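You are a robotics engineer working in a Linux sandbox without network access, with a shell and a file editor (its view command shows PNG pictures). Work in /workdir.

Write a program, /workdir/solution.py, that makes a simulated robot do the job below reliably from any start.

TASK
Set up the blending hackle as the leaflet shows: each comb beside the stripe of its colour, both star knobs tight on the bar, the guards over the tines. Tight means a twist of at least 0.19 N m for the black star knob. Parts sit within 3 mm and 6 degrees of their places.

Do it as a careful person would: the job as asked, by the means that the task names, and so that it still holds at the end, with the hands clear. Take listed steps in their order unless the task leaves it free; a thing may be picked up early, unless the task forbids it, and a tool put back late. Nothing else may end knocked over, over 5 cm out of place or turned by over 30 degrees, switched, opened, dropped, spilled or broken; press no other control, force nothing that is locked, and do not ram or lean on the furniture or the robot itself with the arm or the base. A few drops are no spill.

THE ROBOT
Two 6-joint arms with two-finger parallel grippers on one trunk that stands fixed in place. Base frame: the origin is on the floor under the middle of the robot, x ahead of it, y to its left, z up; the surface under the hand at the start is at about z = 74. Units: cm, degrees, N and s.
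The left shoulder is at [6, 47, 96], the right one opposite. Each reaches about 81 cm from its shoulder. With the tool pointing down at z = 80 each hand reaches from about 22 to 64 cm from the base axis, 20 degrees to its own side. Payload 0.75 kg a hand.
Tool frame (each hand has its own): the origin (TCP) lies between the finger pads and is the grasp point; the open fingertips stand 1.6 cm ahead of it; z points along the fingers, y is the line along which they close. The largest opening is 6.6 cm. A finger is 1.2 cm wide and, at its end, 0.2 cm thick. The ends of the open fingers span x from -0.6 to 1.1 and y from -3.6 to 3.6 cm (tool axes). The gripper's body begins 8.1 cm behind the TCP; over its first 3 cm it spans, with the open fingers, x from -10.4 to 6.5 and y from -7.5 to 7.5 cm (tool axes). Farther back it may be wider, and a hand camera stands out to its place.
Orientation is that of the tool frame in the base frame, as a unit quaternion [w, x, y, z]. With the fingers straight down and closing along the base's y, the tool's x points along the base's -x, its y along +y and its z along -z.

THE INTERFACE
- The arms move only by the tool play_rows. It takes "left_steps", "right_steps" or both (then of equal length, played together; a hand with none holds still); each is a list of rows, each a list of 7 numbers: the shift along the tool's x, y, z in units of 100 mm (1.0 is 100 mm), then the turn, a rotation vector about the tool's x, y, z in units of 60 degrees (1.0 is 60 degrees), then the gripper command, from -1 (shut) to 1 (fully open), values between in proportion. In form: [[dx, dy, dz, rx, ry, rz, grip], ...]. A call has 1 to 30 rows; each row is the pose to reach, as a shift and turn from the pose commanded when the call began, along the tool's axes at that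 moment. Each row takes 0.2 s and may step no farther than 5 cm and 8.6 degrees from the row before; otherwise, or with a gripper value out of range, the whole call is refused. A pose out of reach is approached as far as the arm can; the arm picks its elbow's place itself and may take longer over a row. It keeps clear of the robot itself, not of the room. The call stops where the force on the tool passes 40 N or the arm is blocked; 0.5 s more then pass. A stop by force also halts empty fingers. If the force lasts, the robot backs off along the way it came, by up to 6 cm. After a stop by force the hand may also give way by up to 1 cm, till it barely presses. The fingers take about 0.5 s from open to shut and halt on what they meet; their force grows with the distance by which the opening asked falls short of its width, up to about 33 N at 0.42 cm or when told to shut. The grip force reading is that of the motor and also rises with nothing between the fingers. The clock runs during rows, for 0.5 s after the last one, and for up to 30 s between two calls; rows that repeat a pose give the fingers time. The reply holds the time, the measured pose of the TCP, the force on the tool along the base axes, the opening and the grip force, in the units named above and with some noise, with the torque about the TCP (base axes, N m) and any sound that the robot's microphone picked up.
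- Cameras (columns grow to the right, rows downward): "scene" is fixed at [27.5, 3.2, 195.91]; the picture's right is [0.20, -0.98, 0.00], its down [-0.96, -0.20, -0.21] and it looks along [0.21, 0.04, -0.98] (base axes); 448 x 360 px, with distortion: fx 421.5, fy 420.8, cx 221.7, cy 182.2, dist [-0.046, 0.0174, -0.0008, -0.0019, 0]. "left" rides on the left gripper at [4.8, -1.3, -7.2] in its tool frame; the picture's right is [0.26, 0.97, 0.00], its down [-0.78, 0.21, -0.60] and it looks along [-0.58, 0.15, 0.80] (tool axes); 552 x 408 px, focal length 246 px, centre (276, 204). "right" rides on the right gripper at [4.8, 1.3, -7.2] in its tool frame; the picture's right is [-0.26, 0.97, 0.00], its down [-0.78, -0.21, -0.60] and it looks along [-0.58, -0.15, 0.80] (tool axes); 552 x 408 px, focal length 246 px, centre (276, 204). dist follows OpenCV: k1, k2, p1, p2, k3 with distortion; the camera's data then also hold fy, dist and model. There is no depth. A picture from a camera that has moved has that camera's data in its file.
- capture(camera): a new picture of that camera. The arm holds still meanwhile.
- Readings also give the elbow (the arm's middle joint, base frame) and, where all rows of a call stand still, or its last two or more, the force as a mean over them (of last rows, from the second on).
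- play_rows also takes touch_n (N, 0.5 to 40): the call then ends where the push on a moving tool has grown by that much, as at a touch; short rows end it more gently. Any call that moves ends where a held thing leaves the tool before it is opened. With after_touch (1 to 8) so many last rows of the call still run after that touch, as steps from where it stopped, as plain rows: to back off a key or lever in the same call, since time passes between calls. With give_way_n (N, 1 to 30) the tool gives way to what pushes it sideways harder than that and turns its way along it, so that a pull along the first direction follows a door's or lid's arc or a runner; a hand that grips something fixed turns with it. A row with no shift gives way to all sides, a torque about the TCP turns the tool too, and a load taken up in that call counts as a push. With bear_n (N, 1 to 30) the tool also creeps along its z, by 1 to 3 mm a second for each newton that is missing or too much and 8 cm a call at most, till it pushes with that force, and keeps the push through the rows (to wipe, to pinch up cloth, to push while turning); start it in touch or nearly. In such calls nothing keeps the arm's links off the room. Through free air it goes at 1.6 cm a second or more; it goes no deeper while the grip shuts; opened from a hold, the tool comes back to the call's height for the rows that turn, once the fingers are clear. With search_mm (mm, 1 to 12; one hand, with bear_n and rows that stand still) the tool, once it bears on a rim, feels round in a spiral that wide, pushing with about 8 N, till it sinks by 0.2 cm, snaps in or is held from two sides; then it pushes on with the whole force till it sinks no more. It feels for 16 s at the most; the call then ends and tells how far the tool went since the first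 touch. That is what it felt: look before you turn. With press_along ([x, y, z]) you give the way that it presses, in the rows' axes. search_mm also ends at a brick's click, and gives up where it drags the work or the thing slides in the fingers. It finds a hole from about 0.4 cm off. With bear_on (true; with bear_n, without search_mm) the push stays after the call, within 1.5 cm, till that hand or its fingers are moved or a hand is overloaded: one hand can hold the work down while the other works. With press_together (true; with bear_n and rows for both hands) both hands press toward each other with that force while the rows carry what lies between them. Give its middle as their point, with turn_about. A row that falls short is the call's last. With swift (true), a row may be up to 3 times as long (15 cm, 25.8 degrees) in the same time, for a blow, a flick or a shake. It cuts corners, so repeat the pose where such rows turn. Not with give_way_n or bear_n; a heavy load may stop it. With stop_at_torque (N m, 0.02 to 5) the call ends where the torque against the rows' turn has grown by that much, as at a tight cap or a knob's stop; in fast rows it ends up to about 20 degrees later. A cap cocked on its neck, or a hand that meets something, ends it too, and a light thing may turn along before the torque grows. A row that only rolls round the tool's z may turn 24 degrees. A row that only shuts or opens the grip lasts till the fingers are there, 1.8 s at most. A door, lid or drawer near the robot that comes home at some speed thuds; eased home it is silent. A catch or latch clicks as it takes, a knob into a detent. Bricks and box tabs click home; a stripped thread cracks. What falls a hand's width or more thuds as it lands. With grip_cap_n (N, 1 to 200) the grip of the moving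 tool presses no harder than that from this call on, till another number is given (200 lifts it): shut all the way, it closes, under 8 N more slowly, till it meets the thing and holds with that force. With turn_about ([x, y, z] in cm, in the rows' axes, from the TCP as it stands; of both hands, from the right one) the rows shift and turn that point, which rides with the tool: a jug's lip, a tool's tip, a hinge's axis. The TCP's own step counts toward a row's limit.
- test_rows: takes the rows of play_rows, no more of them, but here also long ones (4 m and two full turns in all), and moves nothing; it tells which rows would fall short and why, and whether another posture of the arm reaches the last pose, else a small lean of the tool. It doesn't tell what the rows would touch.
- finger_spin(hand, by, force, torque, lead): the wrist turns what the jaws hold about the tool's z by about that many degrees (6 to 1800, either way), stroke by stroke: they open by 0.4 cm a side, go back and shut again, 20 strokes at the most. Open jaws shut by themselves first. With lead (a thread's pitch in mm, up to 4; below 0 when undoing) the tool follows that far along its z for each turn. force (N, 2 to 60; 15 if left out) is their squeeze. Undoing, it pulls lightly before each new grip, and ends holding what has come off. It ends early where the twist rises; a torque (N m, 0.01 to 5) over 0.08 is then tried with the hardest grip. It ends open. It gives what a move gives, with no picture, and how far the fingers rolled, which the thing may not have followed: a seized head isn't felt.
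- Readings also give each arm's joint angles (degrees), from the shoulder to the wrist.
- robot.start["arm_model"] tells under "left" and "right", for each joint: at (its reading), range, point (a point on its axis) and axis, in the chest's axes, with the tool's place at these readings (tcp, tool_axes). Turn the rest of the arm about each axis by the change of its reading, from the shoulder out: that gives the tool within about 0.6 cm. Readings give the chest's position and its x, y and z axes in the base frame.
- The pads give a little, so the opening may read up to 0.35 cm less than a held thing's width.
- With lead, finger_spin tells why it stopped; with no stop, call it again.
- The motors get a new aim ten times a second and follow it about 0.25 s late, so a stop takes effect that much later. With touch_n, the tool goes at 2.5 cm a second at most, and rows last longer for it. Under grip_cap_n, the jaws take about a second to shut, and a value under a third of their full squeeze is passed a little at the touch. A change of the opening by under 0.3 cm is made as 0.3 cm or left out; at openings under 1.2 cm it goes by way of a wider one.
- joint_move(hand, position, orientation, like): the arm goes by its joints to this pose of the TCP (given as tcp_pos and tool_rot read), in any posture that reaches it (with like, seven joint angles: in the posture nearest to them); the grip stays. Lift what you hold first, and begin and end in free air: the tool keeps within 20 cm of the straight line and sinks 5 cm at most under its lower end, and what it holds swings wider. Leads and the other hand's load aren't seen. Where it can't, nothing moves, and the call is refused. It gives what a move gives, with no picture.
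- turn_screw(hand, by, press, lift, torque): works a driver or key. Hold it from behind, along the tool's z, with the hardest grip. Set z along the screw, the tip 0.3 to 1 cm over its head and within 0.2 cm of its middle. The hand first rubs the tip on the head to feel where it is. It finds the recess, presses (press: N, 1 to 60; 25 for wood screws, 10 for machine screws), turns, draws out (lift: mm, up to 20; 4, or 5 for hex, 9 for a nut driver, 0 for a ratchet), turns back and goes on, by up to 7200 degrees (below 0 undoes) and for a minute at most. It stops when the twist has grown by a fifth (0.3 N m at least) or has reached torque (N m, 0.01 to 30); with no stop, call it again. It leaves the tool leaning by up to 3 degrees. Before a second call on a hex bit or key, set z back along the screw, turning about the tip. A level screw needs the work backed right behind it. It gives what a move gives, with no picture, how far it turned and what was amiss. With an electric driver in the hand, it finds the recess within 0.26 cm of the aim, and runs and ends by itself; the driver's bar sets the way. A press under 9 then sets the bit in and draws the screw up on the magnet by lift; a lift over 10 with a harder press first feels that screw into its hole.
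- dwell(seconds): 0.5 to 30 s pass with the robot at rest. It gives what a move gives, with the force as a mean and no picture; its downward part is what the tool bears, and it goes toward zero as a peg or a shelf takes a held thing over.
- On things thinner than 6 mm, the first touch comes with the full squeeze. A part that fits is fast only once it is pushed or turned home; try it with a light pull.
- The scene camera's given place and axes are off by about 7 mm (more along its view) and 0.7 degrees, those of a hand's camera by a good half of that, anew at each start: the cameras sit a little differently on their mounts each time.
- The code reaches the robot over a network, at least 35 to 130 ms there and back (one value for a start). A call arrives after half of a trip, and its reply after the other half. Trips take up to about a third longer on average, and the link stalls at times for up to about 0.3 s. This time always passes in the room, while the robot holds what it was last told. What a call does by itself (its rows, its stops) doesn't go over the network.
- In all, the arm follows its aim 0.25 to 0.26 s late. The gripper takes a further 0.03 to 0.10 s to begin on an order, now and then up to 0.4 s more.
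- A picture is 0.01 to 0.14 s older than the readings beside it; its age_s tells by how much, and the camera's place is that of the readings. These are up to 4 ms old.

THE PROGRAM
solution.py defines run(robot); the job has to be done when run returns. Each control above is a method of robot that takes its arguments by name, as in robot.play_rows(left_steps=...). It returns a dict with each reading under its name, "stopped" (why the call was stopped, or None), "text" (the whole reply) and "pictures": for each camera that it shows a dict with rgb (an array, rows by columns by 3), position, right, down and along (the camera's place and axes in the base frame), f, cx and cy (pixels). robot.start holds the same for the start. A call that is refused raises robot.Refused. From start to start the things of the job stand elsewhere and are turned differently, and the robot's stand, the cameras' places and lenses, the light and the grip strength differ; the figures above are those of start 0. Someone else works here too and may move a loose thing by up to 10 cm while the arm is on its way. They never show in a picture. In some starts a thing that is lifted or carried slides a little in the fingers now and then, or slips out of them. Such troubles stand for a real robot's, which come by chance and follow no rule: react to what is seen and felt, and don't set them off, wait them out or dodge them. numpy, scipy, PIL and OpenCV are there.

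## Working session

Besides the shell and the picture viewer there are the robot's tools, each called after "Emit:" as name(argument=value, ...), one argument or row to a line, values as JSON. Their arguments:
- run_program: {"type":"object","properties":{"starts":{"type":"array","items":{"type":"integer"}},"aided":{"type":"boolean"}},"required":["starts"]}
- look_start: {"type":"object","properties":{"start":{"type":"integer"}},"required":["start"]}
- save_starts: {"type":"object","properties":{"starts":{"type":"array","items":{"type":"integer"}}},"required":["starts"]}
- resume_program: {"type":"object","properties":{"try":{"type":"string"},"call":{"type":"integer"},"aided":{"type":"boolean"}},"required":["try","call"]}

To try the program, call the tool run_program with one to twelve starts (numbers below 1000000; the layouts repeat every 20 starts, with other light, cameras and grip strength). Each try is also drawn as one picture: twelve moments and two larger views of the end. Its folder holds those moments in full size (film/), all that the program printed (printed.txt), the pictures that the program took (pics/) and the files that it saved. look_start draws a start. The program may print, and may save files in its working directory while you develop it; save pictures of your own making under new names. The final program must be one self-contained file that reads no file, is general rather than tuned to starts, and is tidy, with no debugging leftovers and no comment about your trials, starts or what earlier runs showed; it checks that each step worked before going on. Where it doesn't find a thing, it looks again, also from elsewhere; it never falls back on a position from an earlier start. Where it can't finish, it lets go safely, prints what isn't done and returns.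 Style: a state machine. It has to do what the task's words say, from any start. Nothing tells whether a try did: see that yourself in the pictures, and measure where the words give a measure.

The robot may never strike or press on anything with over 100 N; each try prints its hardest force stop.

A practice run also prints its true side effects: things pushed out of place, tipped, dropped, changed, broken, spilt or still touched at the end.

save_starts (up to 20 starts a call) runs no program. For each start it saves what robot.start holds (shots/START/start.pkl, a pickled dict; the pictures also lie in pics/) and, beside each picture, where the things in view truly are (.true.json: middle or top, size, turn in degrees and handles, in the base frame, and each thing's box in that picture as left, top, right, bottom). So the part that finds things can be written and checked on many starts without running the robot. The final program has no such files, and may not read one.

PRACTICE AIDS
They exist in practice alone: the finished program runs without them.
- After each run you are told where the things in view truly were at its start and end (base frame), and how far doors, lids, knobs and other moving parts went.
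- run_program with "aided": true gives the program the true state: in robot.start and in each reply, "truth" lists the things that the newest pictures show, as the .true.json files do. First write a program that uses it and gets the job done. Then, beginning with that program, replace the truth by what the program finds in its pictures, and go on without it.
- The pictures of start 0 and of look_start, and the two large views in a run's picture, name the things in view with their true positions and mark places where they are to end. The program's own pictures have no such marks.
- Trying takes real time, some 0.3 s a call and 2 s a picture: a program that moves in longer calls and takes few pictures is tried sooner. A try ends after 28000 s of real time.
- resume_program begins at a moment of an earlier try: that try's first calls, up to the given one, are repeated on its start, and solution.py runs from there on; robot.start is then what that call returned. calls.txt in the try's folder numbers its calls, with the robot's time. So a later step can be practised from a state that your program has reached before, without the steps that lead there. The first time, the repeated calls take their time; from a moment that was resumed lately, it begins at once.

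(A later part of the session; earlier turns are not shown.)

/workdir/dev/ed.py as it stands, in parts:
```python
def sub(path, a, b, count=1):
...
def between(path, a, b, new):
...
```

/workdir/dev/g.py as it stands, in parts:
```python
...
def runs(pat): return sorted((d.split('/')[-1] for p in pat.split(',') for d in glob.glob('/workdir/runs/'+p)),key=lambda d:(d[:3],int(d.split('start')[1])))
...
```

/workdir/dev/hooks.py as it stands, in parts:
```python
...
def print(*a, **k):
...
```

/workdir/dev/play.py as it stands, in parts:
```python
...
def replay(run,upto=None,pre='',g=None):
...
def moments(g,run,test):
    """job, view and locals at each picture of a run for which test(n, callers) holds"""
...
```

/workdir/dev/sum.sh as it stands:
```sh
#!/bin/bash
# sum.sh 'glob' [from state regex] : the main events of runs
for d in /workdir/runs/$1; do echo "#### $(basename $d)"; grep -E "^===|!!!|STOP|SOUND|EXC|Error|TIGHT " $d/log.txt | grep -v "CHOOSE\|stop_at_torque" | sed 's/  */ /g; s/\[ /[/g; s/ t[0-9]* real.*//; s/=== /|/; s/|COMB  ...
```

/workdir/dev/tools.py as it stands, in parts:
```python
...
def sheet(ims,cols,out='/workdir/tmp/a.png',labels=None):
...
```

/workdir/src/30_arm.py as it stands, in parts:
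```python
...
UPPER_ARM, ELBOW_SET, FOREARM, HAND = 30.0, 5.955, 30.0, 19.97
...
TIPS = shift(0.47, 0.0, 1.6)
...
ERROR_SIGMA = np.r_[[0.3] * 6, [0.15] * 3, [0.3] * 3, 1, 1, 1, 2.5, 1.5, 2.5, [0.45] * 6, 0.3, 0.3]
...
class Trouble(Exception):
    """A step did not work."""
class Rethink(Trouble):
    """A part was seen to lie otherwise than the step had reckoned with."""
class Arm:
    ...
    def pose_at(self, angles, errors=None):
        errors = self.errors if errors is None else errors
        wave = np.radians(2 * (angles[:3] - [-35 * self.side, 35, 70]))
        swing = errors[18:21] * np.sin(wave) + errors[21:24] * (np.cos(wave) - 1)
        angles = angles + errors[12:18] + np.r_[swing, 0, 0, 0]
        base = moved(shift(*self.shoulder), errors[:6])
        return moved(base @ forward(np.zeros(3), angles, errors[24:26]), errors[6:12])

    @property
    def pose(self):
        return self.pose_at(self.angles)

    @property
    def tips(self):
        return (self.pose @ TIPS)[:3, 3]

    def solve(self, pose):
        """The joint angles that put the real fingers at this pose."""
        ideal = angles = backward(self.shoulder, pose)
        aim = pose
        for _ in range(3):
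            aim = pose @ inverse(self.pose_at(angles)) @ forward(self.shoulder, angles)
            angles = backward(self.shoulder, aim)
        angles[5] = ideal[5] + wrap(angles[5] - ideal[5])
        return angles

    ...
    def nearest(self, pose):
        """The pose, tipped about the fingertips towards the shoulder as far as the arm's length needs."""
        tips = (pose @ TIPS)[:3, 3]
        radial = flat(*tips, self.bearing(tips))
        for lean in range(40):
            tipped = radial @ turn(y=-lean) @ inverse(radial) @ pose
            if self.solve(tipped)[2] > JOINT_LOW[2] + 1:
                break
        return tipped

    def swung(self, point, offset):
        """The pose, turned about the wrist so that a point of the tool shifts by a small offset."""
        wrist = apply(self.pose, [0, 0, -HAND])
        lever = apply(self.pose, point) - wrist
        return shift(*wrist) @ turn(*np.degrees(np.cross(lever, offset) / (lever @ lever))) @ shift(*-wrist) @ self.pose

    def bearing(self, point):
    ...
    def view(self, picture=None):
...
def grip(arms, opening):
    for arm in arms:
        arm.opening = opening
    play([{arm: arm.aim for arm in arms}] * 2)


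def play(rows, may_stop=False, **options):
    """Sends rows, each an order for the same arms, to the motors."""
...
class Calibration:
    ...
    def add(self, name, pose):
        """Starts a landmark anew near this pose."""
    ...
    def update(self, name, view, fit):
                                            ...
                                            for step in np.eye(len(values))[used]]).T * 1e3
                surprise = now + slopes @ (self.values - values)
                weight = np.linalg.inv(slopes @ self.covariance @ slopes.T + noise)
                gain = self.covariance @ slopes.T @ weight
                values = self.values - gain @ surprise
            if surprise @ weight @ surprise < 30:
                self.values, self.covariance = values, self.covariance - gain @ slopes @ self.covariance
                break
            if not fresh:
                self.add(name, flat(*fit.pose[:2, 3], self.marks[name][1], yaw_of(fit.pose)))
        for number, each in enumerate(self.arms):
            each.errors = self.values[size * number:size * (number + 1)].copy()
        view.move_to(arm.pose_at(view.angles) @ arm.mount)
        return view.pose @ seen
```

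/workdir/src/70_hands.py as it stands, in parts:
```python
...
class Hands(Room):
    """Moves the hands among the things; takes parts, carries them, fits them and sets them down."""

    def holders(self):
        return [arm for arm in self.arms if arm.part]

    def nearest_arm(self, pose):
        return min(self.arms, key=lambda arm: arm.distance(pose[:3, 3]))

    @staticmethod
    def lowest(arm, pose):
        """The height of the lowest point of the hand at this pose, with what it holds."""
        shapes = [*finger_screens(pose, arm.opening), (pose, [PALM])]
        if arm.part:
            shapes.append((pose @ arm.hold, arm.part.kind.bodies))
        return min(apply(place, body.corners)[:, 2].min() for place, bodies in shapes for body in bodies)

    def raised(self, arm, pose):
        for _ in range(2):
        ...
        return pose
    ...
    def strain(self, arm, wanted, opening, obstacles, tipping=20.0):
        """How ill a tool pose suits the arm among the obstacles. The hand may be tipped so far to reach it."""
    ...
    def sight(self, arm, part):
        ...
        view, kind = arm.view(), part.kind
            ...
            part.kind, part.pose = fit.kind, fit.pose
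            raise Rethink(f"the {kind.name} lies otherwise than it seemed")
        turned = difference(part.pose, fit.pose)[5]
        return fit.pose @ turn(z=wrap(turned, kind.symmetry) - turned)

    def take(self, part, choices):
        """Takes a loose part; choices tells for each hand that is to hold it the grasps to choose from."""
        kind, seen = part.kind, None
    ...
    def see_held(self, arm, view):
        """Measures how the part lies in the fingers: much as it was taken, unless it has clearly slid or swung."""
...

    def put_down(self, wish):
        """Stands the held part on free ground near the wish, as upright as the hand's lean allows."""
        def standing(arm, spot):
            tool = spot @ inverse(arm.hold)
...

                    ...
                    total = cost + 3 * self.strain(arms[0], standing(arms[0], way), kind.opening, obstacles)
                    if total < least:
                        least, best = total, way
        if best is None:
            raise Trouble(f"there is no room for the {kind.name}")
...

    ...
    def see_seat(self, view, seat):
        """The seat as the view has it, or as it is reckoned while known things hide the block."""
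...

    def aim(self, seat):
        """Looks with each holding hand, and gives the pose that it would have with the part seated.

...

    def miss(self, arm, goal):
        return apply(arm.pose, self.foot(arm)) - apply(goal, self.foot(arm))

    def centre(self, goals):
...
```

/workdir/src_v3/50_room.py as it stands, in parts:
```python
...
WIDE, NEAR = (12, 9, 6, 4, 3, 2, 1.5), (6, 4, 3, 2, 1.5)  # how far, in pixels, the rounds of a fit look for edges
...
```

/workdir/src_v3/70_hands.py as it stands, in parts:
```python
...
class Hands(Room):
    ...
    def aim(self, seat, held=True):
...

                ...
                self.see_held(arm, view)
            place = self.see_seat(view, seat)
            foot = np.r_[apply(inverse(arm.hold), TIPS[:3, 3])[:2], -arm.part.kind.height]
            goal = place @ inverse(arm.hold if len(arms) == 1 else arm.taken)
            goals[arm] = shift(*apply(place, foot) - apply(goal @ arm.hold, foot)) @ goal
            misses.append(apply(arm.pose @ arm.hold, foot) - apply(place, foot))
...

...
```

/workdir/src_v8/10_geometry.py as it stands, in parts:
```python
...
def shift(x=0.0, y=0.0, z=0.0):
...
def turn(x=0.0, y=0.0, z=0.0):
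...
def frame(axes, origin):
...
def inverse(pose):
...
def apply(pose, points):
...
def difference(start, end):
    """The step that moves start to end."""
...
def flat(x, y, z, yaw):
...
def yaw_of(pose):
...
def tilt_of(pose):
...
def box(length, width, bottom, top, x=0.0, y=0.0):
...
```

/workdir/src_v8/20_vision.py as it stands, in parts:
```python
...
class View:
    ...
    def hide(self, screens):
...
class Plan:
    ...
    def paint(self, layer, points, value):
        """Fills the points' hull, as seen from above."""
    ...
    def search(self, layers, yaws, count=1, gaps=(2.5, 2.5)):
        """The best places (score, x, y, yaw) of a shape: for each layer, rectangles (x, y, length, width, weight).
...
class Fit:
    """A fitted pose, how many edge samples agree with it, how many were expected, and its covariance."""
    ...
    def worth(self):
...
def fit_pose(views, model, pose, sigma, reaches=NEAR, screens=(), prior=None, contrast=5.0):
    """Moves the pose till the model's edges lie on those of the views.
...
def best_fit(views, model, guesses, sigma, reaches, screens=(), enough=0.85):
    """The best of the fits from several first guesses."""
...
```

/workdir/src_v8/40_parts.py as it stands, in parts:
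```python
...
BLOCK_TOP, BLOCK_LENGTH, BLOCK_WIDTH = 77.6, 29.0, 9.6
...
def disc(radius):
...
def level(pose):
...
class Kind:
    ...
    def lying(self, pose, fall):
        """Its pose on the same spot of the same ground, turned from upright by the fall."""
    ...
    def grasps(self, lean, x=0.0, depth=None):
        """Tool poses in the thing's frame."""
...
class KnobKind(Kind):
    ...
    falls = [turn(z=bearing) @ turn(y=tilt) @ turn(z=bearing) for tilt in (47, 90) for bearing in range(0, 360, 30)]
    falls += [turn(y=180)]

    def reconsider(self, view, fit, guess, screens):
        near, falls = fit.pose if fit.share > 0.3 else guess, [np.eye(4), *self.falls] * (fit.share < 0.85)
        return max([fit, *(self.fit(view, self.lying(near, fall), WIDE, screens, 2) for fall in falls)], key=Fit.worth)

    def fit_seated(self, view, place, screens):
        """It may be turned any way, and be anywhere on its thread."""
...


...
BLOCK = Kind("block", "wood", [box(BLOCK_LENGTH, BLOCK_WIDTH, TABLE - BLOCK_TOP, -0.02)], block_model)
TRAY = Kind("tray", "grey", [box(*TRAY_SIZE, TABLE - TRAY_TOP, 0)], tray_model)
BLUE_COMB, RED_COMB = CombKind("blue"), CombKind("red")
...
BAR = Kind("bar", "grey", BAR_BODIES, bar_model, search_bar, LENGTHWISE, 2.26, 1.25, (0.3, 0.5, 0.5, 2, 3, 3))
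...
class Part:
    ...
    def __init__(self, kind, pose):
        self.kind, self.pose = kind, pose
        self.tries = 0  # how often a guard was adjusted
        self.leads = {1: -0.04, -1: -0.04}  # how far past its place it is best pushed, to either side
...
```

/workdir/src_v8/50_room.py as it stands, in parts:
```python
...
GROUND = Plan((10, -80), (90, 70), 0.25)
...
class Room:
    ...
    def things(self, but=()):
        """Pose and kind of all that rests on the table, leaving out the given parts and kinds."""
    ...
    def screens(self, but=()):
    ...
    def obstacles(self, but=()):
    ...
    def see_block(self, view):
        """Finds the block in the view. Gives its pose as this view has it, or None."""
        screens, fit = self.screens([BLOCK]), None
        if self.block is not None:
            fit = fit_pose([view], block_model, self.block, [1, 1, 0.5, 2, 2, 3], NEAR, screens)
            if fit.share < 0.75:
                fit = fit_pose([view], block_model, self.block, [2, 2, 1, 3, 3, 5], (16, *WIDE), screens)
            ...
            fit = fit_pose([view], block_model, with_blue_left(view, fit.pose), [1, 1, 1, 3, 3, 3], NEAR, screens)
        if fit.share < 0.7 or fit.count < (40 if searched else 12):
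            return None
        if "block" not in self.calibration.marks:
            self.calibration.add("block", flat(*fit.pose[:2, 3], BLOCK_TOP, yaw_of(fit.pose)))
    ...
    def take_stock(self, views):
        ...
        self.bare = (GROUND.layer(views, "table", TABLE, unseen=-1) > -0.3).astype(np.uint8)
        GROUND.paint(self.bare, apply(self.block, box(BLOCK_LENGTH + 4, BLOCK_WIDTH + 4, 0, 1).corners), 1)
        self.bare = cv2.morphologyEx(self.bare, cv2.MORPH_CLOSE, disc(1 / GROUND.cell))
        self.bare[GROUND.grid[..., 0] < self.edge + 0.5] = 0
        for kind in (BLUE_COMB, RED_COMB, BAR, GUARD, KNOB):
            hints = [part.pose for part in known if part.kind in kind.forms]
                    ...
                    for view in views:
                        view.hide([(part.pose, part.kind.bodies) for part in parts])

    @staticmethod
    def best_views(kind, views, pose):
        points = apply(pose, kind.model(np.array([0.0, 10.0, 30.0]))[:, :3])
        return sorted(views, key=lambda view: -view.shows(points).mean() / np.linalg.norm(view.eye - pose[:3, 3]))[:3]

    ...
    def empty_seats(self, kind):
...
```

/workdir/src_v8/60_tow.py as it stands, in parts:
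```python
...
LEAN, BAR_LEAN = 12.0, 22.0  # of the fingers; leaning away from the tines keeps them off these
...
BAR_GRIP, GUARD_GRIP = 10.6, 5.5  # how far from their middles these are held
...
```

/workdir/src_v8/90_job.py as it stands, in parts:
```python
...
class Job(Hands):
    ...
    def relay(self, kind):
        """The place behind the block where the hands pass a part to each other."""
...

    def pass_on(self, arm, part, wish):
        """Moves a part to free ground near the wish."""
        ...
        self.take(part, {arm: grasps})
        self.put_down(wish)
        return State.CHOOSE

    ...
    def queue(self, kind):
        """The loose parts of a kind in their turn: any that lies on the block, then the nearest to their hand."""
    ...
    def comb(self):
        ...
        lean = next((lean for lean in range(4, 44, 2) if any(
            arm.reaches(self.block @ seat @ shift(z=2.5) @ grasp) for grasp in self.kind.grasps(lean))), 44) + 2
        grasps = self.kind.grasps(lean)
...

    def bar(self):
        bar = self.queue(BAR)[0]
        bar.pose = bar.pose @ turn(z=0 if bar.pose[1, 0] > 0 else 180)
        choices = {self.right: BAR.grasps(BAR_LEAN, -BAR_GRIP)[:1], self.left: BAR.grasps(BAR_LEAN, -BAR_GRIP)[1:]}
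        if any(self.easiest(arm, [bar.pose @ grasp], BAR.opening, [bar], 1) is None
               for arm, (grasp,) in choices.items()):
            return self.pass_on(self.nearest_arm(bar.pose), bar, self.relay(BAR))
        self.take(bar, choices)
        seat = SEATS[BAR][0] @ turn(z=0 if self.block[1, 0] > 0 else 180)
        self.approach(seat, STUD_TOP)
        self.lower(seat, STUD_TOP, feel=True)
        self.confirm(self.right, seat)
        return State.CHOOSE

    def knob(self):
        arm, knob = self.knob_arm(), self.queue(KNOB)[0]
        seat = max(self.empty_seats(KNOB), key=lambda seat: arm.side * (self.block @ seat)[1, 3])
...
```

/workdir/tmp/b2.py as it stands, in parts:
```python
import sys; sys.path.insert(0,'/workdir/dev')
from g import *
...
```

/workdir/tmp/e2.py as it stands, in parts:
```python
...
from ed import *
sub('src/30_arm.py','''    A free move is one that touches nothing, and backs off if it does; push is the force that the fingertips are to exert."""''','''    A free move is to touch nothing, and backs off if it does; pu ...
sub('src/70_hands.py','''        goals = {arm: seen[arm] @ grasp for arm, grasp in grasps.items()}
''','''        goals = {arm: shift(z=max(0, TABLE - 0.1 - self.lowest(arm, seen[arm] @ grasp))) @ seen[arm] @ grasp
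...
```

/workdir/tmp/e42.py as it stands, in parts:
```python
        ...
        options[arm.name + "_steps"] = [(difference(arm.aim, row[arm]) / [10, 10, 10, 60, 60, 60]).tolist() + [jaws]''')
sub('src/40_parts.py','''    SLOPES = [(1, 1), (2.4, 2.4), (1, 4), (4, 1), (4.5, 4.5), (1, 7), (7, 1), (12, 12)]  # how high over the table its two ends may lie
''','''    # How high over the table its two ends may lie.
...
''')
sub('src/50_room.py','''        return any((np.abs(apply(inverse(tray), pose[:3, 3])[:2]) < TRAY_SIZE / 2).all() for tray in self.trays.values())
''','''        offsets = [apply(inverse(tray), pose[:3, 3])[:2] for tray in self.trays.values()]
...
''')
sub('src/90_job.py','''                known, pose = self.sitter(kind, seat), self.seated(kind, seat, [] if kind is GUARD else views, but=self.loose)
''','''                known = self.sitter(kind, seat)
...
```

```bash
cd /workdir && cat > tmp/e1.py <<'EOF'
import sys; sys.path.insert(0,'/workdir/dev')
from ed import *
sub('src/50_room.py','''        screens, fit = self.screens([BLOCK]), None
        if self.block is not None:
            fit = fit_pose([view], block_model, self.block, [1, 1, 0.5, 2, 2, 3], NEAR, screens)
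''','''        screens, fit, sigma = self.screens([BLOCK]), None, [1, 1, 0.5, 2, 2, 3]
        if self.block is not None:
            fit = fit_pose([view], block_model, self.block, sigma, NEAR, screens)
''')
sub('src/50_room.py','''        if fit.share < 0.7 or fit.count < (40 if searched else 12):
            return None
''','''        if 0.6 < fit.share < 0.9 and fit.count > 40:  # its long edges fit anywhere along it
            guesses = [fit.pose @ shift(x) for x in (1.5, -1.5, 3, -3, 4.5, -4.5)]
            along = best_fit([view], block_model, guesses, sigma, NEAR, screens, 0.97)
            fit = along if along.worth() > 1.25 * fit.worth() else fit
        if fit.share < 0.7 or fit.count < (40 if searched else 12):
            return None
''')
sub('src/30_arm.py','''            if not fresh:
                self.add(name, flat(*fit.pose[:2, 3], self.marks[name][1], yaw_of(fit.pose)))
''','''            if not fresh:  # either the landmark was moved, or the arm's model is wrong
                self.add(name, flat(*fit.pose[:2, 3], self.marks[name][1], yaw_of(fit.pose)))
                self.covariance[own, own] += (0.3 * ERROR_SIGMA) ** 2
''')
sub('src/30_arm.py','''    play([{arm: arm.aim for arm in arms}] * 2)
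''','''    if not play([{arm: arm.aim for arm in arms}] * 2, may_stop=True):  # a stop by force halts the fingers too
        play([{arm: arm.aim for arm in arms}] * 2)
''')
sub('src/70_hands.py','''                raise Rethink(f"the {kind.name} lies otherwise than it seemed")
        else:
            raise Trouble(f"the {kind.name} does not stay in one place")
''','''                raise Rethink(f"the {kind.name} lies otherwise than it seemed")
            if any(abs(difference(part.pose, pose)[1]) > 1 for pose in seen.values()):
                raise Trouble(f"the hands disagree on where the {kind.name} is")
        else:
            raise Trouble(f"the {kind.name} does not stay in one place")
''')
sub('src/70_hands.py','''    def put_down(self, wish):
        """Stands the held part on free ground near the wish, as upright as the hand's lean allows."""
''','''    def put_down(self, wish, cramp=None):
        """Stands the held part on free ground near the wish, as upright as the hand's lean allows.

        cramp tells how ill a pose suits those who are to take it from there."""
''')
sub('src/70_hands.py','''                    if total < least:
                        least, best = total, way
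''','''                    if cramp and total < least:
                        total += 3 * min(cramp(way), 12)
                    if total < least:
                        least, best = total, way
''')
sub('src/90_job.py','def pass_on(self, arm, part, wish):','def pass_on(self, arm, part, wish, cramp=None):')
sub('src/90_job.py','''        self.put_down(wish)
''','''        self.put_down(wish, cramp)
''')
between('src/90_job.py','''    def bar(self):''','''        self.take(bar, choices)''','''    def bar(self):
        """Takes the bar with both hands. Unless it lies well for that, one hand first puts it behind the block."""
        def leftwards(pose):
            return pose @ turn(z=0 if pose[1, 0] > 0 else 180)

        def cramp(pose):
            return sum(self.strain(arm, leftwards(pose) @ grasp, BAR.opening, obstacles, 1)
                       for arm, (grasp,) in choices.items())

        bar = self.queue(BAR)[0]
        bar.pose, obstacles = leftwards(bar.pose), self.obstacles([bar])
        choices = {self.right: BAR.grasps(BAR_LEAN, -BAR_GRIP)[:1], self.left: BAR.grasps(BAR_LEAN, -BAR_GRIP)[1:]}
        if cramp(bar.pose) > 4 + 2 * bar.tries:
            bar.tries += 1
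            return self.pass_on(self.nearest_arm(bar.pose), bar, self.relay(BAR), cramp)
''')
sub('src/40_parts.py','self.tries = 0  # how often a guard was adjusted','self.tries = 0  # how often a guard was adjusted, or the bar put ready')
sub('src/40_parts.py','''        return max([fit, *(self.fit(view, self.lying(near, fall), WIDE, screens, 2) for fall in falls)], key=Fit.worth)
''','''        return max([fit, *(self.fit(view, self.lying(near, fall), WIDE, screens, 2) for fall in falls)],
                   key=lambda fit: fit.worth() * (1 - tilt_of(fit.pose) / 900))
''')
sub('src/40_parts.py','''    falls += [turn(y=180)]
''','''    falls += [turn(y=180)]
    sure_near = 0.42  # a toppled knob shows few clear edges
''')
EOF
python tmp/e1.py && ./build.sh final && grep -n "def difference" -A 6 src/10_geometry.py && cat > tmp/c3.py <<'EOF'
import sys; sys.path.insert(0,'/workdir/dev')
from play import *
g=replay(sys.argv[1],int(sys.argv[2]))
print(g['JOB'].right.errors.round(1)); print(g['JOB'].left.errors.round(1))
EOF
python tmp/c3.py 041_start507 17; grep see_block tmp/log.txt | cut -c1-150; cat tmp/b2.py
```

```text
56:def difference(start, end):
57-    """The step that moves start to end."""
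58-    between = inverse(start) @ end
59-    return np.r_[between[:3, 3], Rotation.from_matrix(between[:3, :3]).as_rotvec(degrees=True)]
60-
61-
62-def flat(x, y, z, yaw):
end of replay (18, 'play_rows')
[ 0.1 -0.   0.   0.2 -0.1 -0.1 -0.1  0.   0.   0.  -0.4 -0.  -0.8 -0.1  0.3  3.4  0.8 -0.9  0.1 -0.   0.  -0.1 -0.   0.1 -0.1 -0. ]
[-0.1  0.  -0.  -0.   0.  -0.1 -0.1 -0.   0.  -0.  -0.2  0.  -1.1 -0.1  0.1  3.7  0.4  0.3  0.  -0.1  0.  -0.1  0.   0.1 -0.1 -0. ]
  see_block #6l share 0.97 n 298 [51.4   7.97 77.6 ] yaw 169 tilt 0 surprise 0 resid [-0.07  0.22 -0.22  0.61  0.27  0.34]
  see_block #7r share 1.00 n 257 [50.6   7.44 77.6 ] yaw 168 tilt 0 surprise 0 resid [ 0.01 -0.26 -0.22 -0.13 -0.21  0.44]
  see_block #9l share 1.00 n 380 [50.96  7.28 77.6 ] yaw 168 tilt 0 surprise 0 resid [-0.03  0.03 -0.12  0.5   0.08  0.08]
  see_block #10r share 0.99 n 313 [50.91  7.26 77.6 ] yaw 168 tilt 0 surprise 0 resid [ 0.   -0.07 -0.06 -0.25 -0.16  0.02]
  see_block #12l share 0.99 n 430 [50.94  7.26 77.6 ] yaw 168 tilt 0 surprise 0 resid [-0.02 -0.   -0.07  0.39  0.06  0.03]
  see_block #15r share 1.00 n 346 [50.91  7.24 77.6 ] yaw 168 tilt 0 surprise 0 resid [-0.01 -0.04 -0.06 -0.24 -0.12 -0.08]
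import sys; sys.path.insert(0,'/workdir/dev')
from g import *
for run in runs('040*,041*'):
  out=[]
  for j,v,loc in moments(g,run,lambda n,c:c[0]=='sight' and 'bar' in c and 'pass_on' not in c):
    p=loc['part']; arm=v.arm
    try: pose=j.sight(type('A',(),{'view':lambda s:v})(),p)
    except Exception as e: continue
    gr=BAR.grasps(BAR_LEAN,-BAR_GRIP)[int(arm is j.left)]
    ob=j.obstacles([p]); rel=apply(inverse(j.block),(pose@gr)[:3,3])
    out.append('%d%s %.1f|%.1f'%(v.n,arm.name[0],min(j.clearance(shift(z=z)@pose@gr,3.7,ob) for z in(0,1.5,3)),abs(rel[1])))
  print(run[-3:],'edge %.1f block %.1f'%(j.edge,j.block[0,3]),' '.join(out))
```

```bash
cd /workdir && cat > tmp/c4.py <<'EOF'
import re,glob,numpy as np
out=[]
for f in sorted(glob.glob('/workdir/runs/0[34][0-9]_*/log.txt')):
    L=[l for l in open(f) if l.startswith('  sight')]
    for a,b in zip(L,L[1:]):
        ma,mb=(re.search(r'#(\d+)(\w) .* bar .* off \[(.*)\]',x) for x in (a,b))
        if ma and mb and int(mb[1])==int(ma[1])+1 and ma[2]!=mb[2]:
            d=np.array(mb[3].split(),float)-np.array(ma[3].split(),float); out.append((abs(d[1]),f.split('/')[-2],ma[1],d.round(2)))
out.sort(key=lambda x:-x[0]); print(len(out)); [print(*o) for o in out[:12]]
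EOF
python tmp/c4.py
cat > tmp/c5.py <<'EOF'
import sys; sys.path.insert(0,'/workdir/dev')
from g import *
import time
for run in runs(sys.argv[1]):
  for j,v,loc in moments(g,run,lambda n,c:c[0]=='take' and 'bar' in c and 'pass_on' in c):
    if j.empty_seats(RED_COMB) or not v.arm.part: continue
    bar=v.arm.part; j.see_held(v.arm,v)
    obstacles=j.obstacles([bar]); choices = {j.right: BAR.grasps(BAR_LEAN, -BAR_GRIP)[:1], j.left: BAR.grasps(BAR_LEAN, -BAR_GRIP)[1:]}
    left=lambda pose: pose @ turn(z=0 if pose[1, 0] > 0 else 180)
    cramp=lambda pose: sum(j.strain(arm, left(pose) @ grasp, BAR.opening, obstacles, 1) for arm, (grasp,) in choices.items())
    res=[]
    for c in (None,cramp):
        got=[]; j.set_down=lambda goal: got.append(goal(v.arm)@v.arm.hold); t=time.time()
        j.put_down(j.relay(BAR),c); p=level(got[0]); d=difference(j.relay(BAR),left(p))
        res.append('%s cramp %.1f (%.1fs)'%(d[[0,1,5]],cramp(p),time.time()-t))
    print(run[-3:],v.n,*res,flush=True); break
EOF
timeout 500 python tmp/c5.py '041*,040*'
```

```text
47
2.1799999999999997 041_start507 339 [-1.31 -2.18 -0.53 -3.06  1.72 -0.63]
1.9799999999999998 041_start507 456 [-1.57 -1.98 -0.43 -2.92  1.71 -0.82]
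1.92 041_start507 506 [-2.29 -1.92 -0.46  1.79  1.26 -0.8 ]
1.87 041_start507 413 [-1.3  -1.87 -0.25 -4.25  1.06 -0.54]
0.3199999999999994 041_start501 282 [ 0.02  0.32  0.33  2.69  1.71 -1.04]
0.24000000000000002 040_start405 348 [-0.29 -0.24 -0.35 -2.78  1.42 -0.49]
0.2 040_start405 308 [-0.46 -0.2  -0.41 -3.67  1.65 -0.45]
0.16999999999999998 033_start311 244 [-0.27 -0.17 -0.07 -0.78  0.5  -0.14]
0.15 040_start405 272 [-0.41 -0.15 -0.12 -0.54  0.43 -0.44]
0.13 040_start416 288 [ 0.03 -0.13  0.07 -1.2  -0.16 -0.17]
0.10999999999999999 033_start300 270 [-0.23 -0.11 -0.09 -1.26  0.41 -0.16]
0.1 033_start301 261 [-0.23 -0.1  -0.28 -3.1   0.73 -0.25]
400 406 [-2.03 -1.97 -0.  ] cramp 2.5 (0.1s) [-2.03 -1.97 -0.  ] cramp 2.5 (0.2s)
405 265 [ 0.  0. -0.] cramp 2.3 (0.0s) [ 0.  0. -0.] cramp 2.3 (0.2s)
406 260 [0. 0. 0.] cramp 2.3 (0.0s) [0. 0. 0.] cramp 2.3 (0.2s)
407 401 [-1.95  0.44  0.  ] cramp 2.1 (0.1s) [-1.95  0.44  0.  ] cramp 2.1 (0.2s)
408 364 [-15.87  18.06  -0.  ] cramp inf (0.2s) [-15.87  18.06  -0.  ] cramp inf (0.6s)
409 288 [0. 0. 0.] cramp 2.2 (0.0s) [0. 0. 0.] cramp 2.2 (0.3s)
411 235 [ 0.  0. -0.] cramp 2.3 (0.0s) [ 0.  0. -0.] cramp 2.3 (0.2s)
412 259 [1.93 0.53 0.  ] cramp 2.3 (0.0s) [1.93 0.53 0.  ] cramp 2.3 (0.2s)
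413 293 [0. 0. 0.] cramp 2.2 (0.0s) [0. 0. 0.] cramp 2.2 (0.2s)
416 281 [0. 0. 0.] cramp 2.3 (0.0s) [0. 0. 0.] cramp 2.3 (0.2s)
419 282 [0. 0. 0.] cramp 2.2 (0.0s) [0. 0. 0.] cramp 2.2 (0.2s)
500 283 [0. 0. 0.] cramp 2.4 (0.0s) [0. 0. 0.] cramp 2.4 (0.2s)
501 275 [ 0.  0. -0.] cramp 2.3 (0.0s) [ 0.  0. -0.] cramp 2.3 (0.2s)
502 352 [ 0.  0. -0.] cramp 2.4 (0.1s) [ 0.  0. -0.] cramp 2.4 (0.2s)
503 266 [0. 0. 0.] cramp 2.4 (0.1s) [0. 0. 0.] cramp 2.4 (0.2s)
504 261 [ 0.  0. -0.] cramp 2.3 (0.0s) [ 0.  0. -0.] cramp 2.3 (0.2s)
505 277 [0. 0. 0.] cramp 2.2 (0.0s) [0. 0. 0.] cramp 2.2 (0.2s)
506 263 [ 0.  0. -0.] cramp 2.3 (0.0s) [ 0.  0. -0.] cramp 2.3 (0.2s)
507 288 [ 0.58 20.22 -8.  ] cramp 10.1 (0.2s) [ 5.5  19.33 -8.  ] cramp 5.3 (0.3s)
510 351 [-3.99  0.29  8.  ] cramp 10.8 (0.1s) [0. 0. 0.] cramp 2.5 (0.2s)
514 290 [0. 0. 0.] cramp 2.3 (0.0s) [0. 0. 0.] cramp 2.3 (0.3s)
517 690 [ 0.  0. -0.] cramp 2.3 (0.0s) [ 0.  0. -0.] cramp 2.3 (0.3s)
518 313 [0. 0. 0.] cramp 2.4 (0.0s) [0. 0. 0.] cramp 2.4 (0.1s)
```

```bash
cd /workdir && cat > tmp/c6.py <<'EOF'
import sys; sys.path.insert(0,'/workdir/dev')
from g import *
ims=[]
for run,n in (('040_start408',364),('041_start507',288),('041_start510',351)):
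  for j,v,loc in moments(g,run,lambda k,c:k==n):
    im=np.dstack([j.bare*120]*3).astype('u1').copy()
    for pose,kind in j.things():
        m=np.zeros_like(j.bare); GROUND.paint(m,apply(pose,kind.skin),1); im[m>0]=(200,150,0) if kind is not TRAY else (90,90,200)
    m=np.zeros_like(j.bare); GROUND.paint(m,apply(j.relay(BAR),BAR.skin),1); im[m>0,1]=255
    ims.append(cv2.resize(np.ascontiguousarray(im),None,fx=1,fy=1)); print(run,j.block[:3,3],yaw_of(j.block),j.edge,j.front,[(p.kind.name,p.pose[:2,3]) for p in j.loose],im.shape)
sheet(ims,3)
EOF
python tmp/c6.py; dev/sum.sh '040_start408'
```

```text
040_start408 [41.31 -2.4  77.6 ] -86.3046479149741 31.875 31.875 [('guard', array([ 56.86, -30.49])), ('guard', array([ 56.32, -36.05])), ('knob', array([ 50.87, -44.06])), ('knob', array([39.99, 52.04]))] (320, 600, 3)
041_start507 [40.74 -3.05 77.6 ] 100.1654571336666 27.625 27.625 [('guard', array([ 46.72, -30.72])), ('guard', array([ 46.78, -36.14])), ('knob', array([ 40.95, -40.19])), ('knob', array([35.58, 53.93]))] (320, 600, 3)
041_start510 [40.17 -1.21 77.6 ] -85.77140942835634 32.375 32.375 [('guard', array([ 53.82, -35.72])), ('guard', array([ 54.24, -30.36])), ('knob', array([ 59.98, -43.22])), ('knob', array([ 47.38, -46.68]))] (320, 600, 3)
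#### 040_start408
|STAGE #16 |STAGE #30 t44 t57 t74 #87 STOP play_rows {} clock: 173.6 t92 t111 t127 t145 c145 c170 c190 c219 c240 c258 c278 c334 |BAR #356 |BAR #369 |BAR #382 |KNOB #413 |TIGHTEN #433  tighten #600l share 0.92 n 98 TIGHT height 0.05 |KNOB #606 |TIGHTEN #635  tighten #801r share 0.70 n 71 TIGHT height 0.06 |GUARD #808 |GUARD #832 |ADJUST #860 |INSPECT #876 |ADJUST #890 |ADJUST #903 |INSPECT #919 |FINISH #933 !!! The hackle is set up. 
```

View /workdir/tmp/a.png

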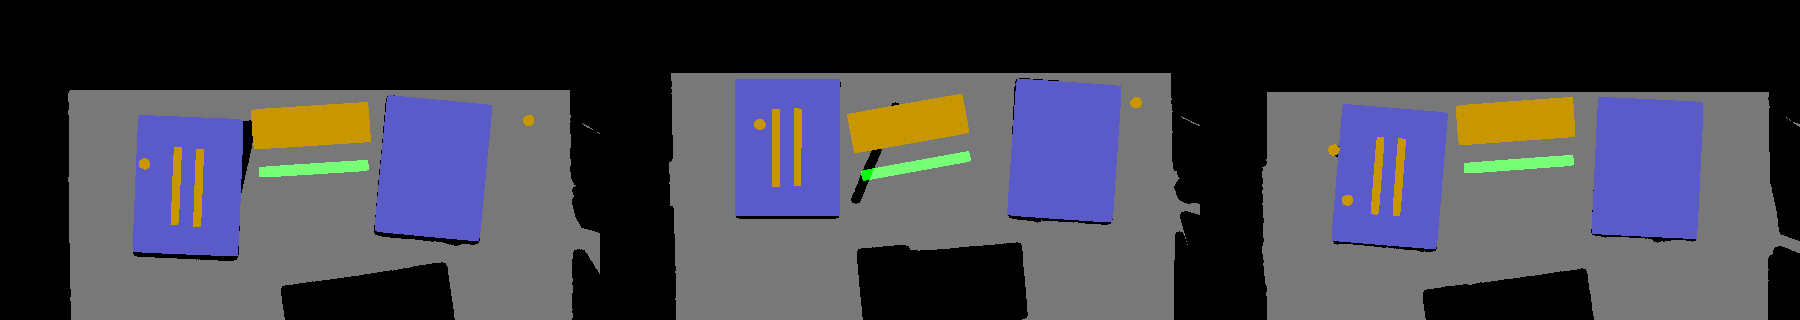

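```bash
cd /workdir && cat > tmp/e2.py <<'EOF'
import sys; sys.path.insert(0,'/workdir/dev')
from ed import *
sub('src/50_room.py','''        GROUND.paint(self.bare, apply(self.block, box(BLOCK_LENGTH + 4, BLOCK_WIDTH + 4, 0, 1).corners), 1)
        self.bare = cv2.morphologyEx(self.bare, cv2.MORPH_CLOSE, disc(1 / GROUND.cell))
        self.bare[GROUND.grid[..., 0] < self.edge + 0.5] = 0
''','')
sub('src/50_room.py','''                        view.hide([(part.pose, part.kind.bodies) for part in parts])
''','''                        view.hide([(part.pose, part.kind.bodies) for part in parts])
        for pose, kind in self.things([TRAY, *self.fitted]):  # the ground is bare once these have been moved
            GROUND.paint(self.bare, apply(level(pose), box(*kind.size[:2] + 4, 0, 1).corners), 1)
        self.bare = cv2.morphologyEx(self.bare, cv2.MORPH_CLOSE, disc(1 / GROUND.cell))
        self.bare[GROUND.grid[..., 0] < self.edge + 0.5] = 0
''')
EOF
python tmp/e2.py; python dev/calls.py 041_start507 r 287 293 | cut -c1-250; grep -n "COMB" runs/041_start517/log.txt | head -20; dev/sum.sh 041_start517
```

```text
287 play 5 t481.1 [47.48, -55.33, 78.65] F [3.9, -0.6, -7.8] J [-12.3, 24.2, 0.0, 115.9, 5.0, 24.4, -18.7] w 2.24 right joints allow a turn about the tool's z of: [190.0, -150.0]
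289 play 30 t488.0 [32.79, -4.96, 82.49] F [1.6, 1.5, 1.6] J [55.0, 31.1, 0.0, 92.8, 8.8, 43.9, -43.9] w 2.24 right joints allow a turn about the tool's z of: [220.0, -130.0]
290 play 5 t489.5 [33.13, -4.54, 78.59] F [-4.3, -6.0, 23.3] J [54.9, 35.5, 0.0, 94.1, 10.6, 36.5, -47.3] w 2.24 right joints allow a turn about the tool's z of: [220.0, -120.0]
291 play 7 t491.5 [32.44, -5.62, 83.02] F [0.6, 0.2, -8.6] J [54.8, 30.3, 0.0, 92.8, 8.8, 46.7, -43.9] w 2.24 right joints allow a turn about the tool's z of: [210.0, -130.0]
292 play 30 t498.1 [47.36, -54.91, 79.24] F [2.3, -0.5, 2.1] J [-12.3, 22.9, 0.0, 116.9, 7.6, 24.3, -20.7] w 2.24 right joints allow a turn about the tool's z of: [190.0, -150.0]
293 play 3 t499.2 [47.37, -54.86, 77.91] F [-0.2, 0.6, 2.9] J [-12.2, 25.0, 0.0, 117.0, 8.2, 22.3, -21.5] w 2.24 right joints allow a turn about the tool's z of: [200.0, -150.0]
168:=== COMB #97 t188 real 254
279:=== COMB #159 t254 real 329
321:=== COMB #184 t288 real 368
351:=== COMB #203 t318 real 397
384:=== COMB #223 t349 real 429
713:=== COMB #388 t555 real 749
963:=== COMB #512 t731 real 981
1136:=== COMB #609 t859 real 1167
1165:=== COMB #627 t889 real 1199
1219:=== COMB #658 t926 real 1240
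#### 041_start517
|STAGE #16 |STAGE #30 t44 t60 t77 t97 c97 c159 c184 c203 c223 !!! comb: the red comb does not go into its place |RECOVER #356 |SURVEY #361 c388 !!! comb: the red comb does not go into its place |RECOVER #479 |SURVEY #485 c512 c609 c627 c658 |BAR #682 |BAR #695 |KNOB #732 |TIGHTEN #753  tighten #911l share 0.96 n 103 TIGHT height 0.10 |KNOB #917 |TIGHTEN #940  tighten #1102r share 0.74 n 87 TIGHT height 0.07 |GUARD #1109 |GUARD #1131 |ADJUST #1156 |ADJUST #1171 |ADJUST #1183 |ADJUST #1199 |INSPECT #1215 |FINISH #1231 !!! The hackle is set up. 
```

```bash
cd /workdir && sed -n 384,450p runs/041_start517/log.txt | cut -c1-175 | sed 's/  */ /g'
```

```text
=== COMB #223 t349 real 429
 #224 t352 l rows 13 tip [48.76 31.11 85.19] miss [0.17 0.28 0.26] lean 34 w 4.0 F [2.6, -0.4, 4.2] 
 sight #225l share 0.97 n 65 red comb [47.75 28.46 81.01] yaw 66 tilt 1 off [ 0.02 -0.22 -0.08 0.73 -0.15 0.84]
 #226 grip l 1.6 -> 1.6 0.0
 #227 t356 l rows 8 tip [47.79 28.43 81.31] miss [ 0.04 -0.03 0.19] lean 34 w 1.6 F [2.4, 0.7, 3.2] 
 #228 grip l 0.0 -> 0.18 33.1
 #229 t358 l rows 5 tip [47.68 28.39 83.76] miss [-0.14 -0.02 -0.41] lean 34 w 0.18 F [1.5, -0.8, -5.5] 
 see_held #230l share 0.87 n 68 red comb moved [ 0.06 -0.01 0.09 0.3 0.05 0.15]
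 #231 t364 l rows 24 tip [ 41.18 -10.54 94.57] miss [ 0.12 0.17 -0.11] lean 36 w 0.18 F [-12.5, 16.8, -3.6] 
 see_held #232l share 0.86 n 61 red comb moved [0. 0. 0. 0. 0. 0.]
 see_block #232l share 1.00 n 19 [39.31 -4.4 77.6 ] yaw 91 tilt 0 surprise 0 resid [ 0. 0. 0. -0.04 -0.02 0.08]
 aim #232l MISS [ 0.36 0.21 11.22]
 #233 t368 l rows 9 tip [ 41.1 -11.59 85.55] miss [ 0.06 -0.02 -0.05] lean 32 w 0.18 F [-12.8, 18.3, -0.2] 
 see_held #234l share 0.61 n 31 red comb moved [-0. 0.01 -0.01 0.18 0.02 0.89]
 see_block #234l share 0.95 n 84 [39.31 -4.41 77.6 ] yaw 91 tilt 0 surprise 0 resid [-0.03 -0.01 -0.01 0.18 -0.17 -0.2 ]
 aim #234l MISS [ 0.26 -0.3 2.18]
 #235 t370 l rows 3 tip [ 40.95 -11.62 84.68] miss [-0.06 -0.01 -0.2 ] lean 32 w 0.18 F [4.5, -6.8, 2.7] 
 see_held #236l share 0.61 n 43 red comb moved [-0. -0. -0.05 -0.23 0.08 0.14]
 see_block #236l share 0.97 n 92 [39.32 -4.42 77.6 ] yaw 91 tilt 0 surprise 0 resid [-0.04 -0.01 -0.05 0.16 -0.07 -0.14]
 aim #236l MISS [ 0.17 -0.28 1.3 ]
 #237 t372 l rows 2 tip [ 40.9 -11.65 84.85] miss [-0.12 -0. -0.04] lean 32 w 0.18 F [-12.9, 18.2, -0.9] 
 see_held #238l share 0.63 n 45 red comb moved [-0. -0.01 -0.02 -0.09 0.02 0.02]
 see_block #238l share 0.99 n 99 [39.32 -4.43 77.6 ] yaw 91 tilt 0 surprise 0 resid [-0.04 0.01 0.05 0.37 -0.48 0.02]
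 aim #238l MISS [ 0.05 -0.32 1.47]
 #239 t373 l rows 2 tip [ 41.09 -11.69 84.99] miss [ 0.07 -0.05 0.1 ] lean 32 w 0.18 F [15.9, -20.9, -2.2] 
 see_held #240l share 0.57 n 31 red comb moved [-0.01 -0.01 -0.04 -0.18 -0.07 -0.07]
 see_block #240l share 0.98 n 84 [39.33 -4.43 77.6 ] yaw 91 tilt 0 surprise 0 resid [-0.02 -0.01 -0. 0.12 -0.19 -0.1 ]
 aim #240l MISS [ 0.26 -0.38 1.6 ]
 #241 t375 l rows 2 tip [ 41.01 -11.78 85.06] miss [-0.02 -0.15 0.15] lean 32 w 0.18 F [13.5, -19.0, -1.8] 
 see_held #242l share 0.53 n 29 red comb moved [-0. -0.01 -0.02 -0.21 -0.1 -0.2 ]
 see_block #242l share 0.97 n 93 [39.33 -4.44 77.6 ] yaw 91 tilt 0 surprise 0 resid [-0.03 -0.04 -0.05 0.23 0.04 -0.19]
 aim #242l MISS [ 0.17 -0.47 1.69]
 #243 t377 l rows 2 tip [ 41.09 -11.68 85.09] miss [ 0.05 -0.02 0.22] lean 32 w 0.18 F [5.4, -8.3, -2.4] 
 #244 t379 l rows 6 tip [ 41.25 -11.73 84.23] miss [ 0.21 -0.07 1.05] lean 32 w 0.18 F [1.6, -1.6, 7.4] push [ 0.25 -0.88 -1.24] twist 0.06
 #245 t380 l rows 4 tip [ 41.06 -11.55 85.44] miss [ 0.02 0.11 -0.04] lean 32 w 0.18 F [15.3, -21.6, -3.5] 
 see_held #246l share 0.53 n 32 red comb moved [ 0.01 0.06 -0.03 0.79 -0.37 0.17]
 see_block #246l share 0.96 n 96 [39.34 -4.44 77.6 ] yaw 91 tilt 0 surprise 0 resid [-0. -0.03 0.01 0.25 -0.19 -0.18]
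 aim #246l MISS [ 0.03 -0.18 2.04]
 #247 t382 l rows 3 tip [ 41.1 -11.53 84.94] miss [-0. 0.11 0.04] lean 31 w 0.18 F [-12.7, 18.4, -0.5] 
 see_held #248l share 0.54 n 34 red comb moved [-0. 0.04 -0.02 0.42 -0.3 0.25]
 see_block #248l share 0.99 n 93 [39.34 -4.45 77.6 ] yaw 90 tilt 0 surprise 0 resid [-0.02 0. 0.01 0.37 -0.28 -0.08]
 aim #248l MISS [ 0.18 -0.13 1.55]
 #249 t384 l rows 2 tip [ 41.05 -11.58 84.94] miss [-0. 0.04 0.05] lean 31 w 0.18 F [-1.9, 4.5, 1.4] 
 see_held #250l share 0.44 n 27 red comb moved [-0. 0.04 -0.02 0.42 -0.3 0.25]
 see_block #250l share 0.99 n 85 [39.34 -4.45 77.6 ] yaw 90 tilt 0 surprise 0 resid [-0.03 0.03 0.01 0.24 -0.39 0.14]
 aim #250l MISS [ 0.14 -0.16 1.58]
 #251 t386 l rows 2 tip [ 41.13 -11.73 84.89] miss [ 0.08 -0.09 0.03] lean 32 w 0.18 F [-1.6, 2.9, 0.7] 
 see_held #252l share 0.50 n 26 red comb moved [-0. 0.04 -0.02 0.42 -0.3 0.25]
 see_block #252l share 0.88 n 81 [39.34 -4.46 77.6 ] yaw 90 tilt 0 surprise 0 resid [-0.03 -0. 0.03 0.21 -0.4 -0.06]
 aim #252l MISS [ 0.23 -0.34 1.52]
 #253 t388 l rows 2 tip [ 40.99 -11.63 84.82] miss [-0.07 0.01 -0.06] lean 31 w 0.18 F [-8.1, 11.8, -0.6] 
 see_held #254l share 0.51 n 32 red comb moved [-0.02 0.01 -0.01 0.02 -0.46 0.03]
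 see_block #254l share 0.96 n 106 [39.33 -4.45 77.6 ] yaw 90 tilt 0 surprise 0 resid [-0.01 0.02 0.06 0.37 -0.5 0.03]
 aim #254l MISS [ 0.14 -0.21 1.44]
 #255 t390 l rows 2 tip [ 40.8 -11.68 84.84] miss [-0.22 -0.08 -0.04] lean 31 w 0.18 F [-5.5, 8.0, 1.0] 
 #256 t392 l rows 6 tip [ 41.01 -11.98 84.27] miss [-0.01 -0.38 1.08] lean 32 w 0.18 F [-5.3, 7.6, 7.9] push [ 9.03 -15.5 -13.33] twist 0.03
 #257 t393 l rows 4 tip [ 41.08 -11.86 85.71] miss [ 0.06 -0.26 0.22] lean 32 w 0.18 F [11.4, -16.1, -2.9] 
 see_held #258l share 0.59 n 30 red comb moved [ 0.01 0.02 -0. 0.24 -0.25 -0.52]
 see_block #258l share 0.95 n 81 [39.34 -4.45 77.6 ] yaw 90 tilt 0 surprise 0 resid [ 0.01 -0.01 -0. 0.37 -0.11 -0. ]
 aim #258l MISS [ 0.17 -0.51 2.34]
 #259 t395 l rows 3 tip [ 41.14 -11.49 84.81] miss [ 0.07 0.16 -0.06] lean 31 w 0.18 F [0.2, 0.3, 1.7] 
 see_held #260l share 0.62 n 39 red comb moved [ 0. 0.02 -0.01 0.26 -0.21 0.42]
 see_block #260l share 0.98 n 99 [39.34 -4.46 77.6 ] yaw 90 tilt 0 surprise 0 resid [-0.02 -0. -0.03 0.32 0.03 -0.06]
 aim #260l MISS [ 0.24 -0.01 1.42]
 #261 t397 l rows 3 tip [ 40.91 -11.59 84.79] miss [-0.12 0.07 -0.1 ] lean 32 w 0.18 F [15.2, -21.3, -2.6] 
 see_held #262l share 0.76 n 56 red comb moved [0. 0. 0. 0. 0. 0.]
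 see_block #262l share 0.97 n 103 [39.34 -4.46 77.6 ] yaw 90 tilt 0 surprise 0 resid [-0.01 0.01 0.01 0.19 -0.13 0.07]
```

```bash
cd /workdir && cat > tmp/c7.py <<'EOF'
import re,glob,numpy as np,collections
S=collections.defaultdict(list)
for f in sorted(glob.glob('/workdir/runs/04[01]_*/log.txt')):
    lean=None; n=0
    for l in open(f):
        m=re.search(r'lean (\d+)',l)
        if m and 'rows' in l: lean=int(m[1])
        if l.startswith('==='): n=0
        if l.startswith('  aim'): n+=1
        m=re.search(r'LOWER \w+ comb attempt (\d+)',l)
        if m: S[lean//4*4].append((int(m[1]),n))
for k in sorted(S): a=np.array(S[k]); print(k,len(a),'attempts',np.bincount(a[:,0]),'aims %.1f'%a[:,1].mean())
EOF
python tmp/c7.py; grep -n "foot(" src/*.py
```

```text
0 1 attempts [1] aims 3.0
4 99 attempts [85  9  4  0  0  0  0  0  0  0  1] aims 4.4
8 30 attempts [26  2  1  0  1] aims 4.6
12 18 attempts [12  0  3  1  0  0  0  0  0  0  2] aims 8.1
16 15 attempts [13  2] aims 4.3
20 9 attempts [9] aims 3.9
24 12 attempts [9 3] aims 4.8
28 3 attempts [2 0 0 0 0 0 0 0 0 0 1] aims 20.0
32 6 attempts [3 1 0 0 1 0 0 0 1] aims 13.2
36 1 attempts [0 0 1] aims 12.0
40 1 attempts [0 0 0 0 0 0 0 0 0 0 1] aims 34.0
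src/70_hands.py:314:    def foot(arm):
src/70_hands.py:329:            place, foot = self.see_seat(view, seat), self.foot(arm)
src/70_hands.py:337:        return apply(arm.pose, self.foot(arm)) - apply(goal, self.foot(arm))
src/70_hands.py:348:            drive({arm: arm.route([arm.swung(self.foot(arm), offset) @ turn(z=spin)])
```

```bash
cd /workdir && grep -E "LOWER \w+ comb attempt ([3-9]|10)" runs/04[01]_*/log.txt | cut -c1-140 | sed 's/  */ /g'; cat > tmp/e3.py <<'EOF'
import sys; sys.path.insert(0,'/workdir/dev')
from ed import *
between('src/70_hands.py','''    @staticmethod
    def foot(arm):''','''    def aim(self, seat):''','')
sub('src/70_hands.py','''            place, foot = self.see_seat(view, seat), self.foot(arm)
            goal = place @ inverse(arm.hold if len(arms) == 1 else arm.taken)
            goals[arm] = shift(*apply(place @ inverse(arm.hold), foot) - apply(goal, foot)) @ goal
''','''            place = self.see_seat(view, seat)
            goal = place @ inverse(arm.hold if len(arms) == 1 else arm.taken)
            goals[arm] = shift(*apply(place @ inverse(arm.hold), arm.foot) - apply(goal, arm.foot)) @ goal
''')
sub('src/70_hands.py','''    def miss(self, arm, goal):
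        return apply(arm.pose, self.foot(arm)) - apply(goal, self.foot(arm))
''','''    @staticmethod
    def miss(arm, goal):
        return apply(arm.pose, arm.foot) - apply(goal, arm.foot)
''')
sub('src/70_hands.py','arm.swung(self.foot(arm), offset)','arm.swung(offset)')
sub('src/30_arm.py','''    def solve(self, pose):''','''    @property
    def foot(self):
        """The fingertips or, if they hold a part, the point of its underside under them; in the tool's frame."""
        if not self.part:
            return TIPS[:3, 3]
        return apply(self.hold, [*apply(inverse(self.hold), TIPS[:3, 3])[:2], -self.part.kind.height])

    def solve(self, pose):''')
sub('src/30_arm.py','''        """The pose, tipped about the fingertips towards the shoulder as far as the arm's length needs."""
        tips = (pose @ TIPS)[:3, 3]
        radial = flat(*tips, self.bearing(tips))
''','''        """The pose, tipped about the foot towards the shoulder as far as the arm's length needs."""
        foot = apply(pose, self.foot)
        radial = flat(*foot, self.bearing(foot))
''')
sub('src/30_arm.py','''    def swung(self, point, offset):
        """The pose, turned about the wrist so that a point of the tool shifts by a small offset."""
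        wrist = apply(self.pose, [0, 0, -HAND])
        lever = apply(self.pose, point) - wrist
''','''    def swung(self, offset):
        """The pose, turned about the wrist so that the foot shifts by a small offset."""
        wrist = apply(self.pose, [0, 0, -HAND])
        lever = apply(self.pose, self.foot) - wrist
''')
EOF
python tmp/e3.py && ./build.sh final && grep -n "nearest(" src/*.py | cut -c1-170
```

```text
runs/040_start400/log.txt: lower LOWER blue comb attempt 10 [-0. 0.02 2.03]
runs/040_start407/log.txt: lower LOWER blue comb attempt 10 [-0.04 0.26 1.73]
runs/040_start408/log.txt: lower LOWER red comb attempt 4 [ 0.16 -0.11 0.01]
runs/040_start418/log.txt: lower LOWER red comb attempt 10 [-0.14 0.28 1.76]
runs/040_start419/log.txt: lower LOWER blue comb attempt 3 [ 0.08 -0.15 0.13]
runs/041_start517/log.txt: lower LOWER blue comb attempt 4 [ 0.23 -0.07 0.16]
runs/041_start517/log.txt: lower LOWER red comb attempt 10 [-0.09 0.06 1.56]
runs/041_start517/log.txt: lower LOWER red comb attempt 10 [-0.04 0.2 2.01]
runs/041_start517/log.txt: lower LOWER red comb attempt 8 [0.05 0.03 0.35]
src/30_arm.py:151:    def nearest(self, pose):
src/70_hands.py:38:            pose = arm.nearest(shift(z=max(0, SAFE - self.lowest(arm, pose))) @ pose)
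src/70_hands.py:53:        drive({arm: arm.route([arm.nearest(shift(z=height) @ arm.pose)], 1.2) for arm in arms})
src/70_hands.py:75:        pose = arm.nearest(wanted)
src/70_hands.py:140:            hovers = {arm: arm.nearest(part.pose @ grasp @ shift(z=-RETREAT)) for arm, grasp in grasps.items()}
src/70_hands.py:267:        giver.go(giver.nearest(giver.pose @ shift(z=-RETREAT)), speed=1.5)
src/70_hands.py:299:        self.travel({arm: arm.nearest(shift(z=1.5) @ goal(arm)) for arm in arms})
src/70_hands.py:302:        drive({arm: arm.route([arm.nearest(shift(z=-0.15) @ goal(arm))], 0.6) for arm in arms}, free=False)
src/70_hands.py:358:        drive({arm: arm.route([arm.nearest(offset @ goal) for offset in offsets], speed)
src/90_job.py:154:        self.travel({arm: arm.nearest(grasp(self.block) @ shift(z=-6))})
src/90_job.py:167:            goal = arm.nearest(shift(*way * min(gone + min(0.7 + 0.5 * step, 2), length)) @ start)
src/90_job.py:175:        arm.go(arm.nearest(arm.pose @ shift(z=-3)), speed=1.5)
src/90_job.py:316:            return arm.nearest(place @ shift(z=height) @ turn(z=angle) @ KNOB.grasps(LEAN, depth=TURNING_DEPTH)[0])
src/90_job.py:321:            self.travel({arm: arm.nearest(shift(z=3) @ grasp(0))})
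```

```bash
cd /workdir && sed -i 's/for grasp in self.kind.grasps(lean))), 44) + 2/for grasp in self.kind.grasps(lean))), 44) + 3/' src/90_job.py && grep -n "44) + 3" src/90_job.py && awk 'length>120{print FILENAME": "FNR}' src/*.py; cp -r src src_v9 && ./build.sh dev "STOP = lambda j, s: j.setbacks > 9 or max(a.reply['clock'] for a in j.arms) > 2800" && df -h /workdir | tail -1
```

```text
247:            arm.reaches(self.block @ seat @ shift(z=2.5) @ grasp) for grasp in self.kind.grasps(lean))), 44) + 3
/dev/vda        252G   24G   58G  29% /
```

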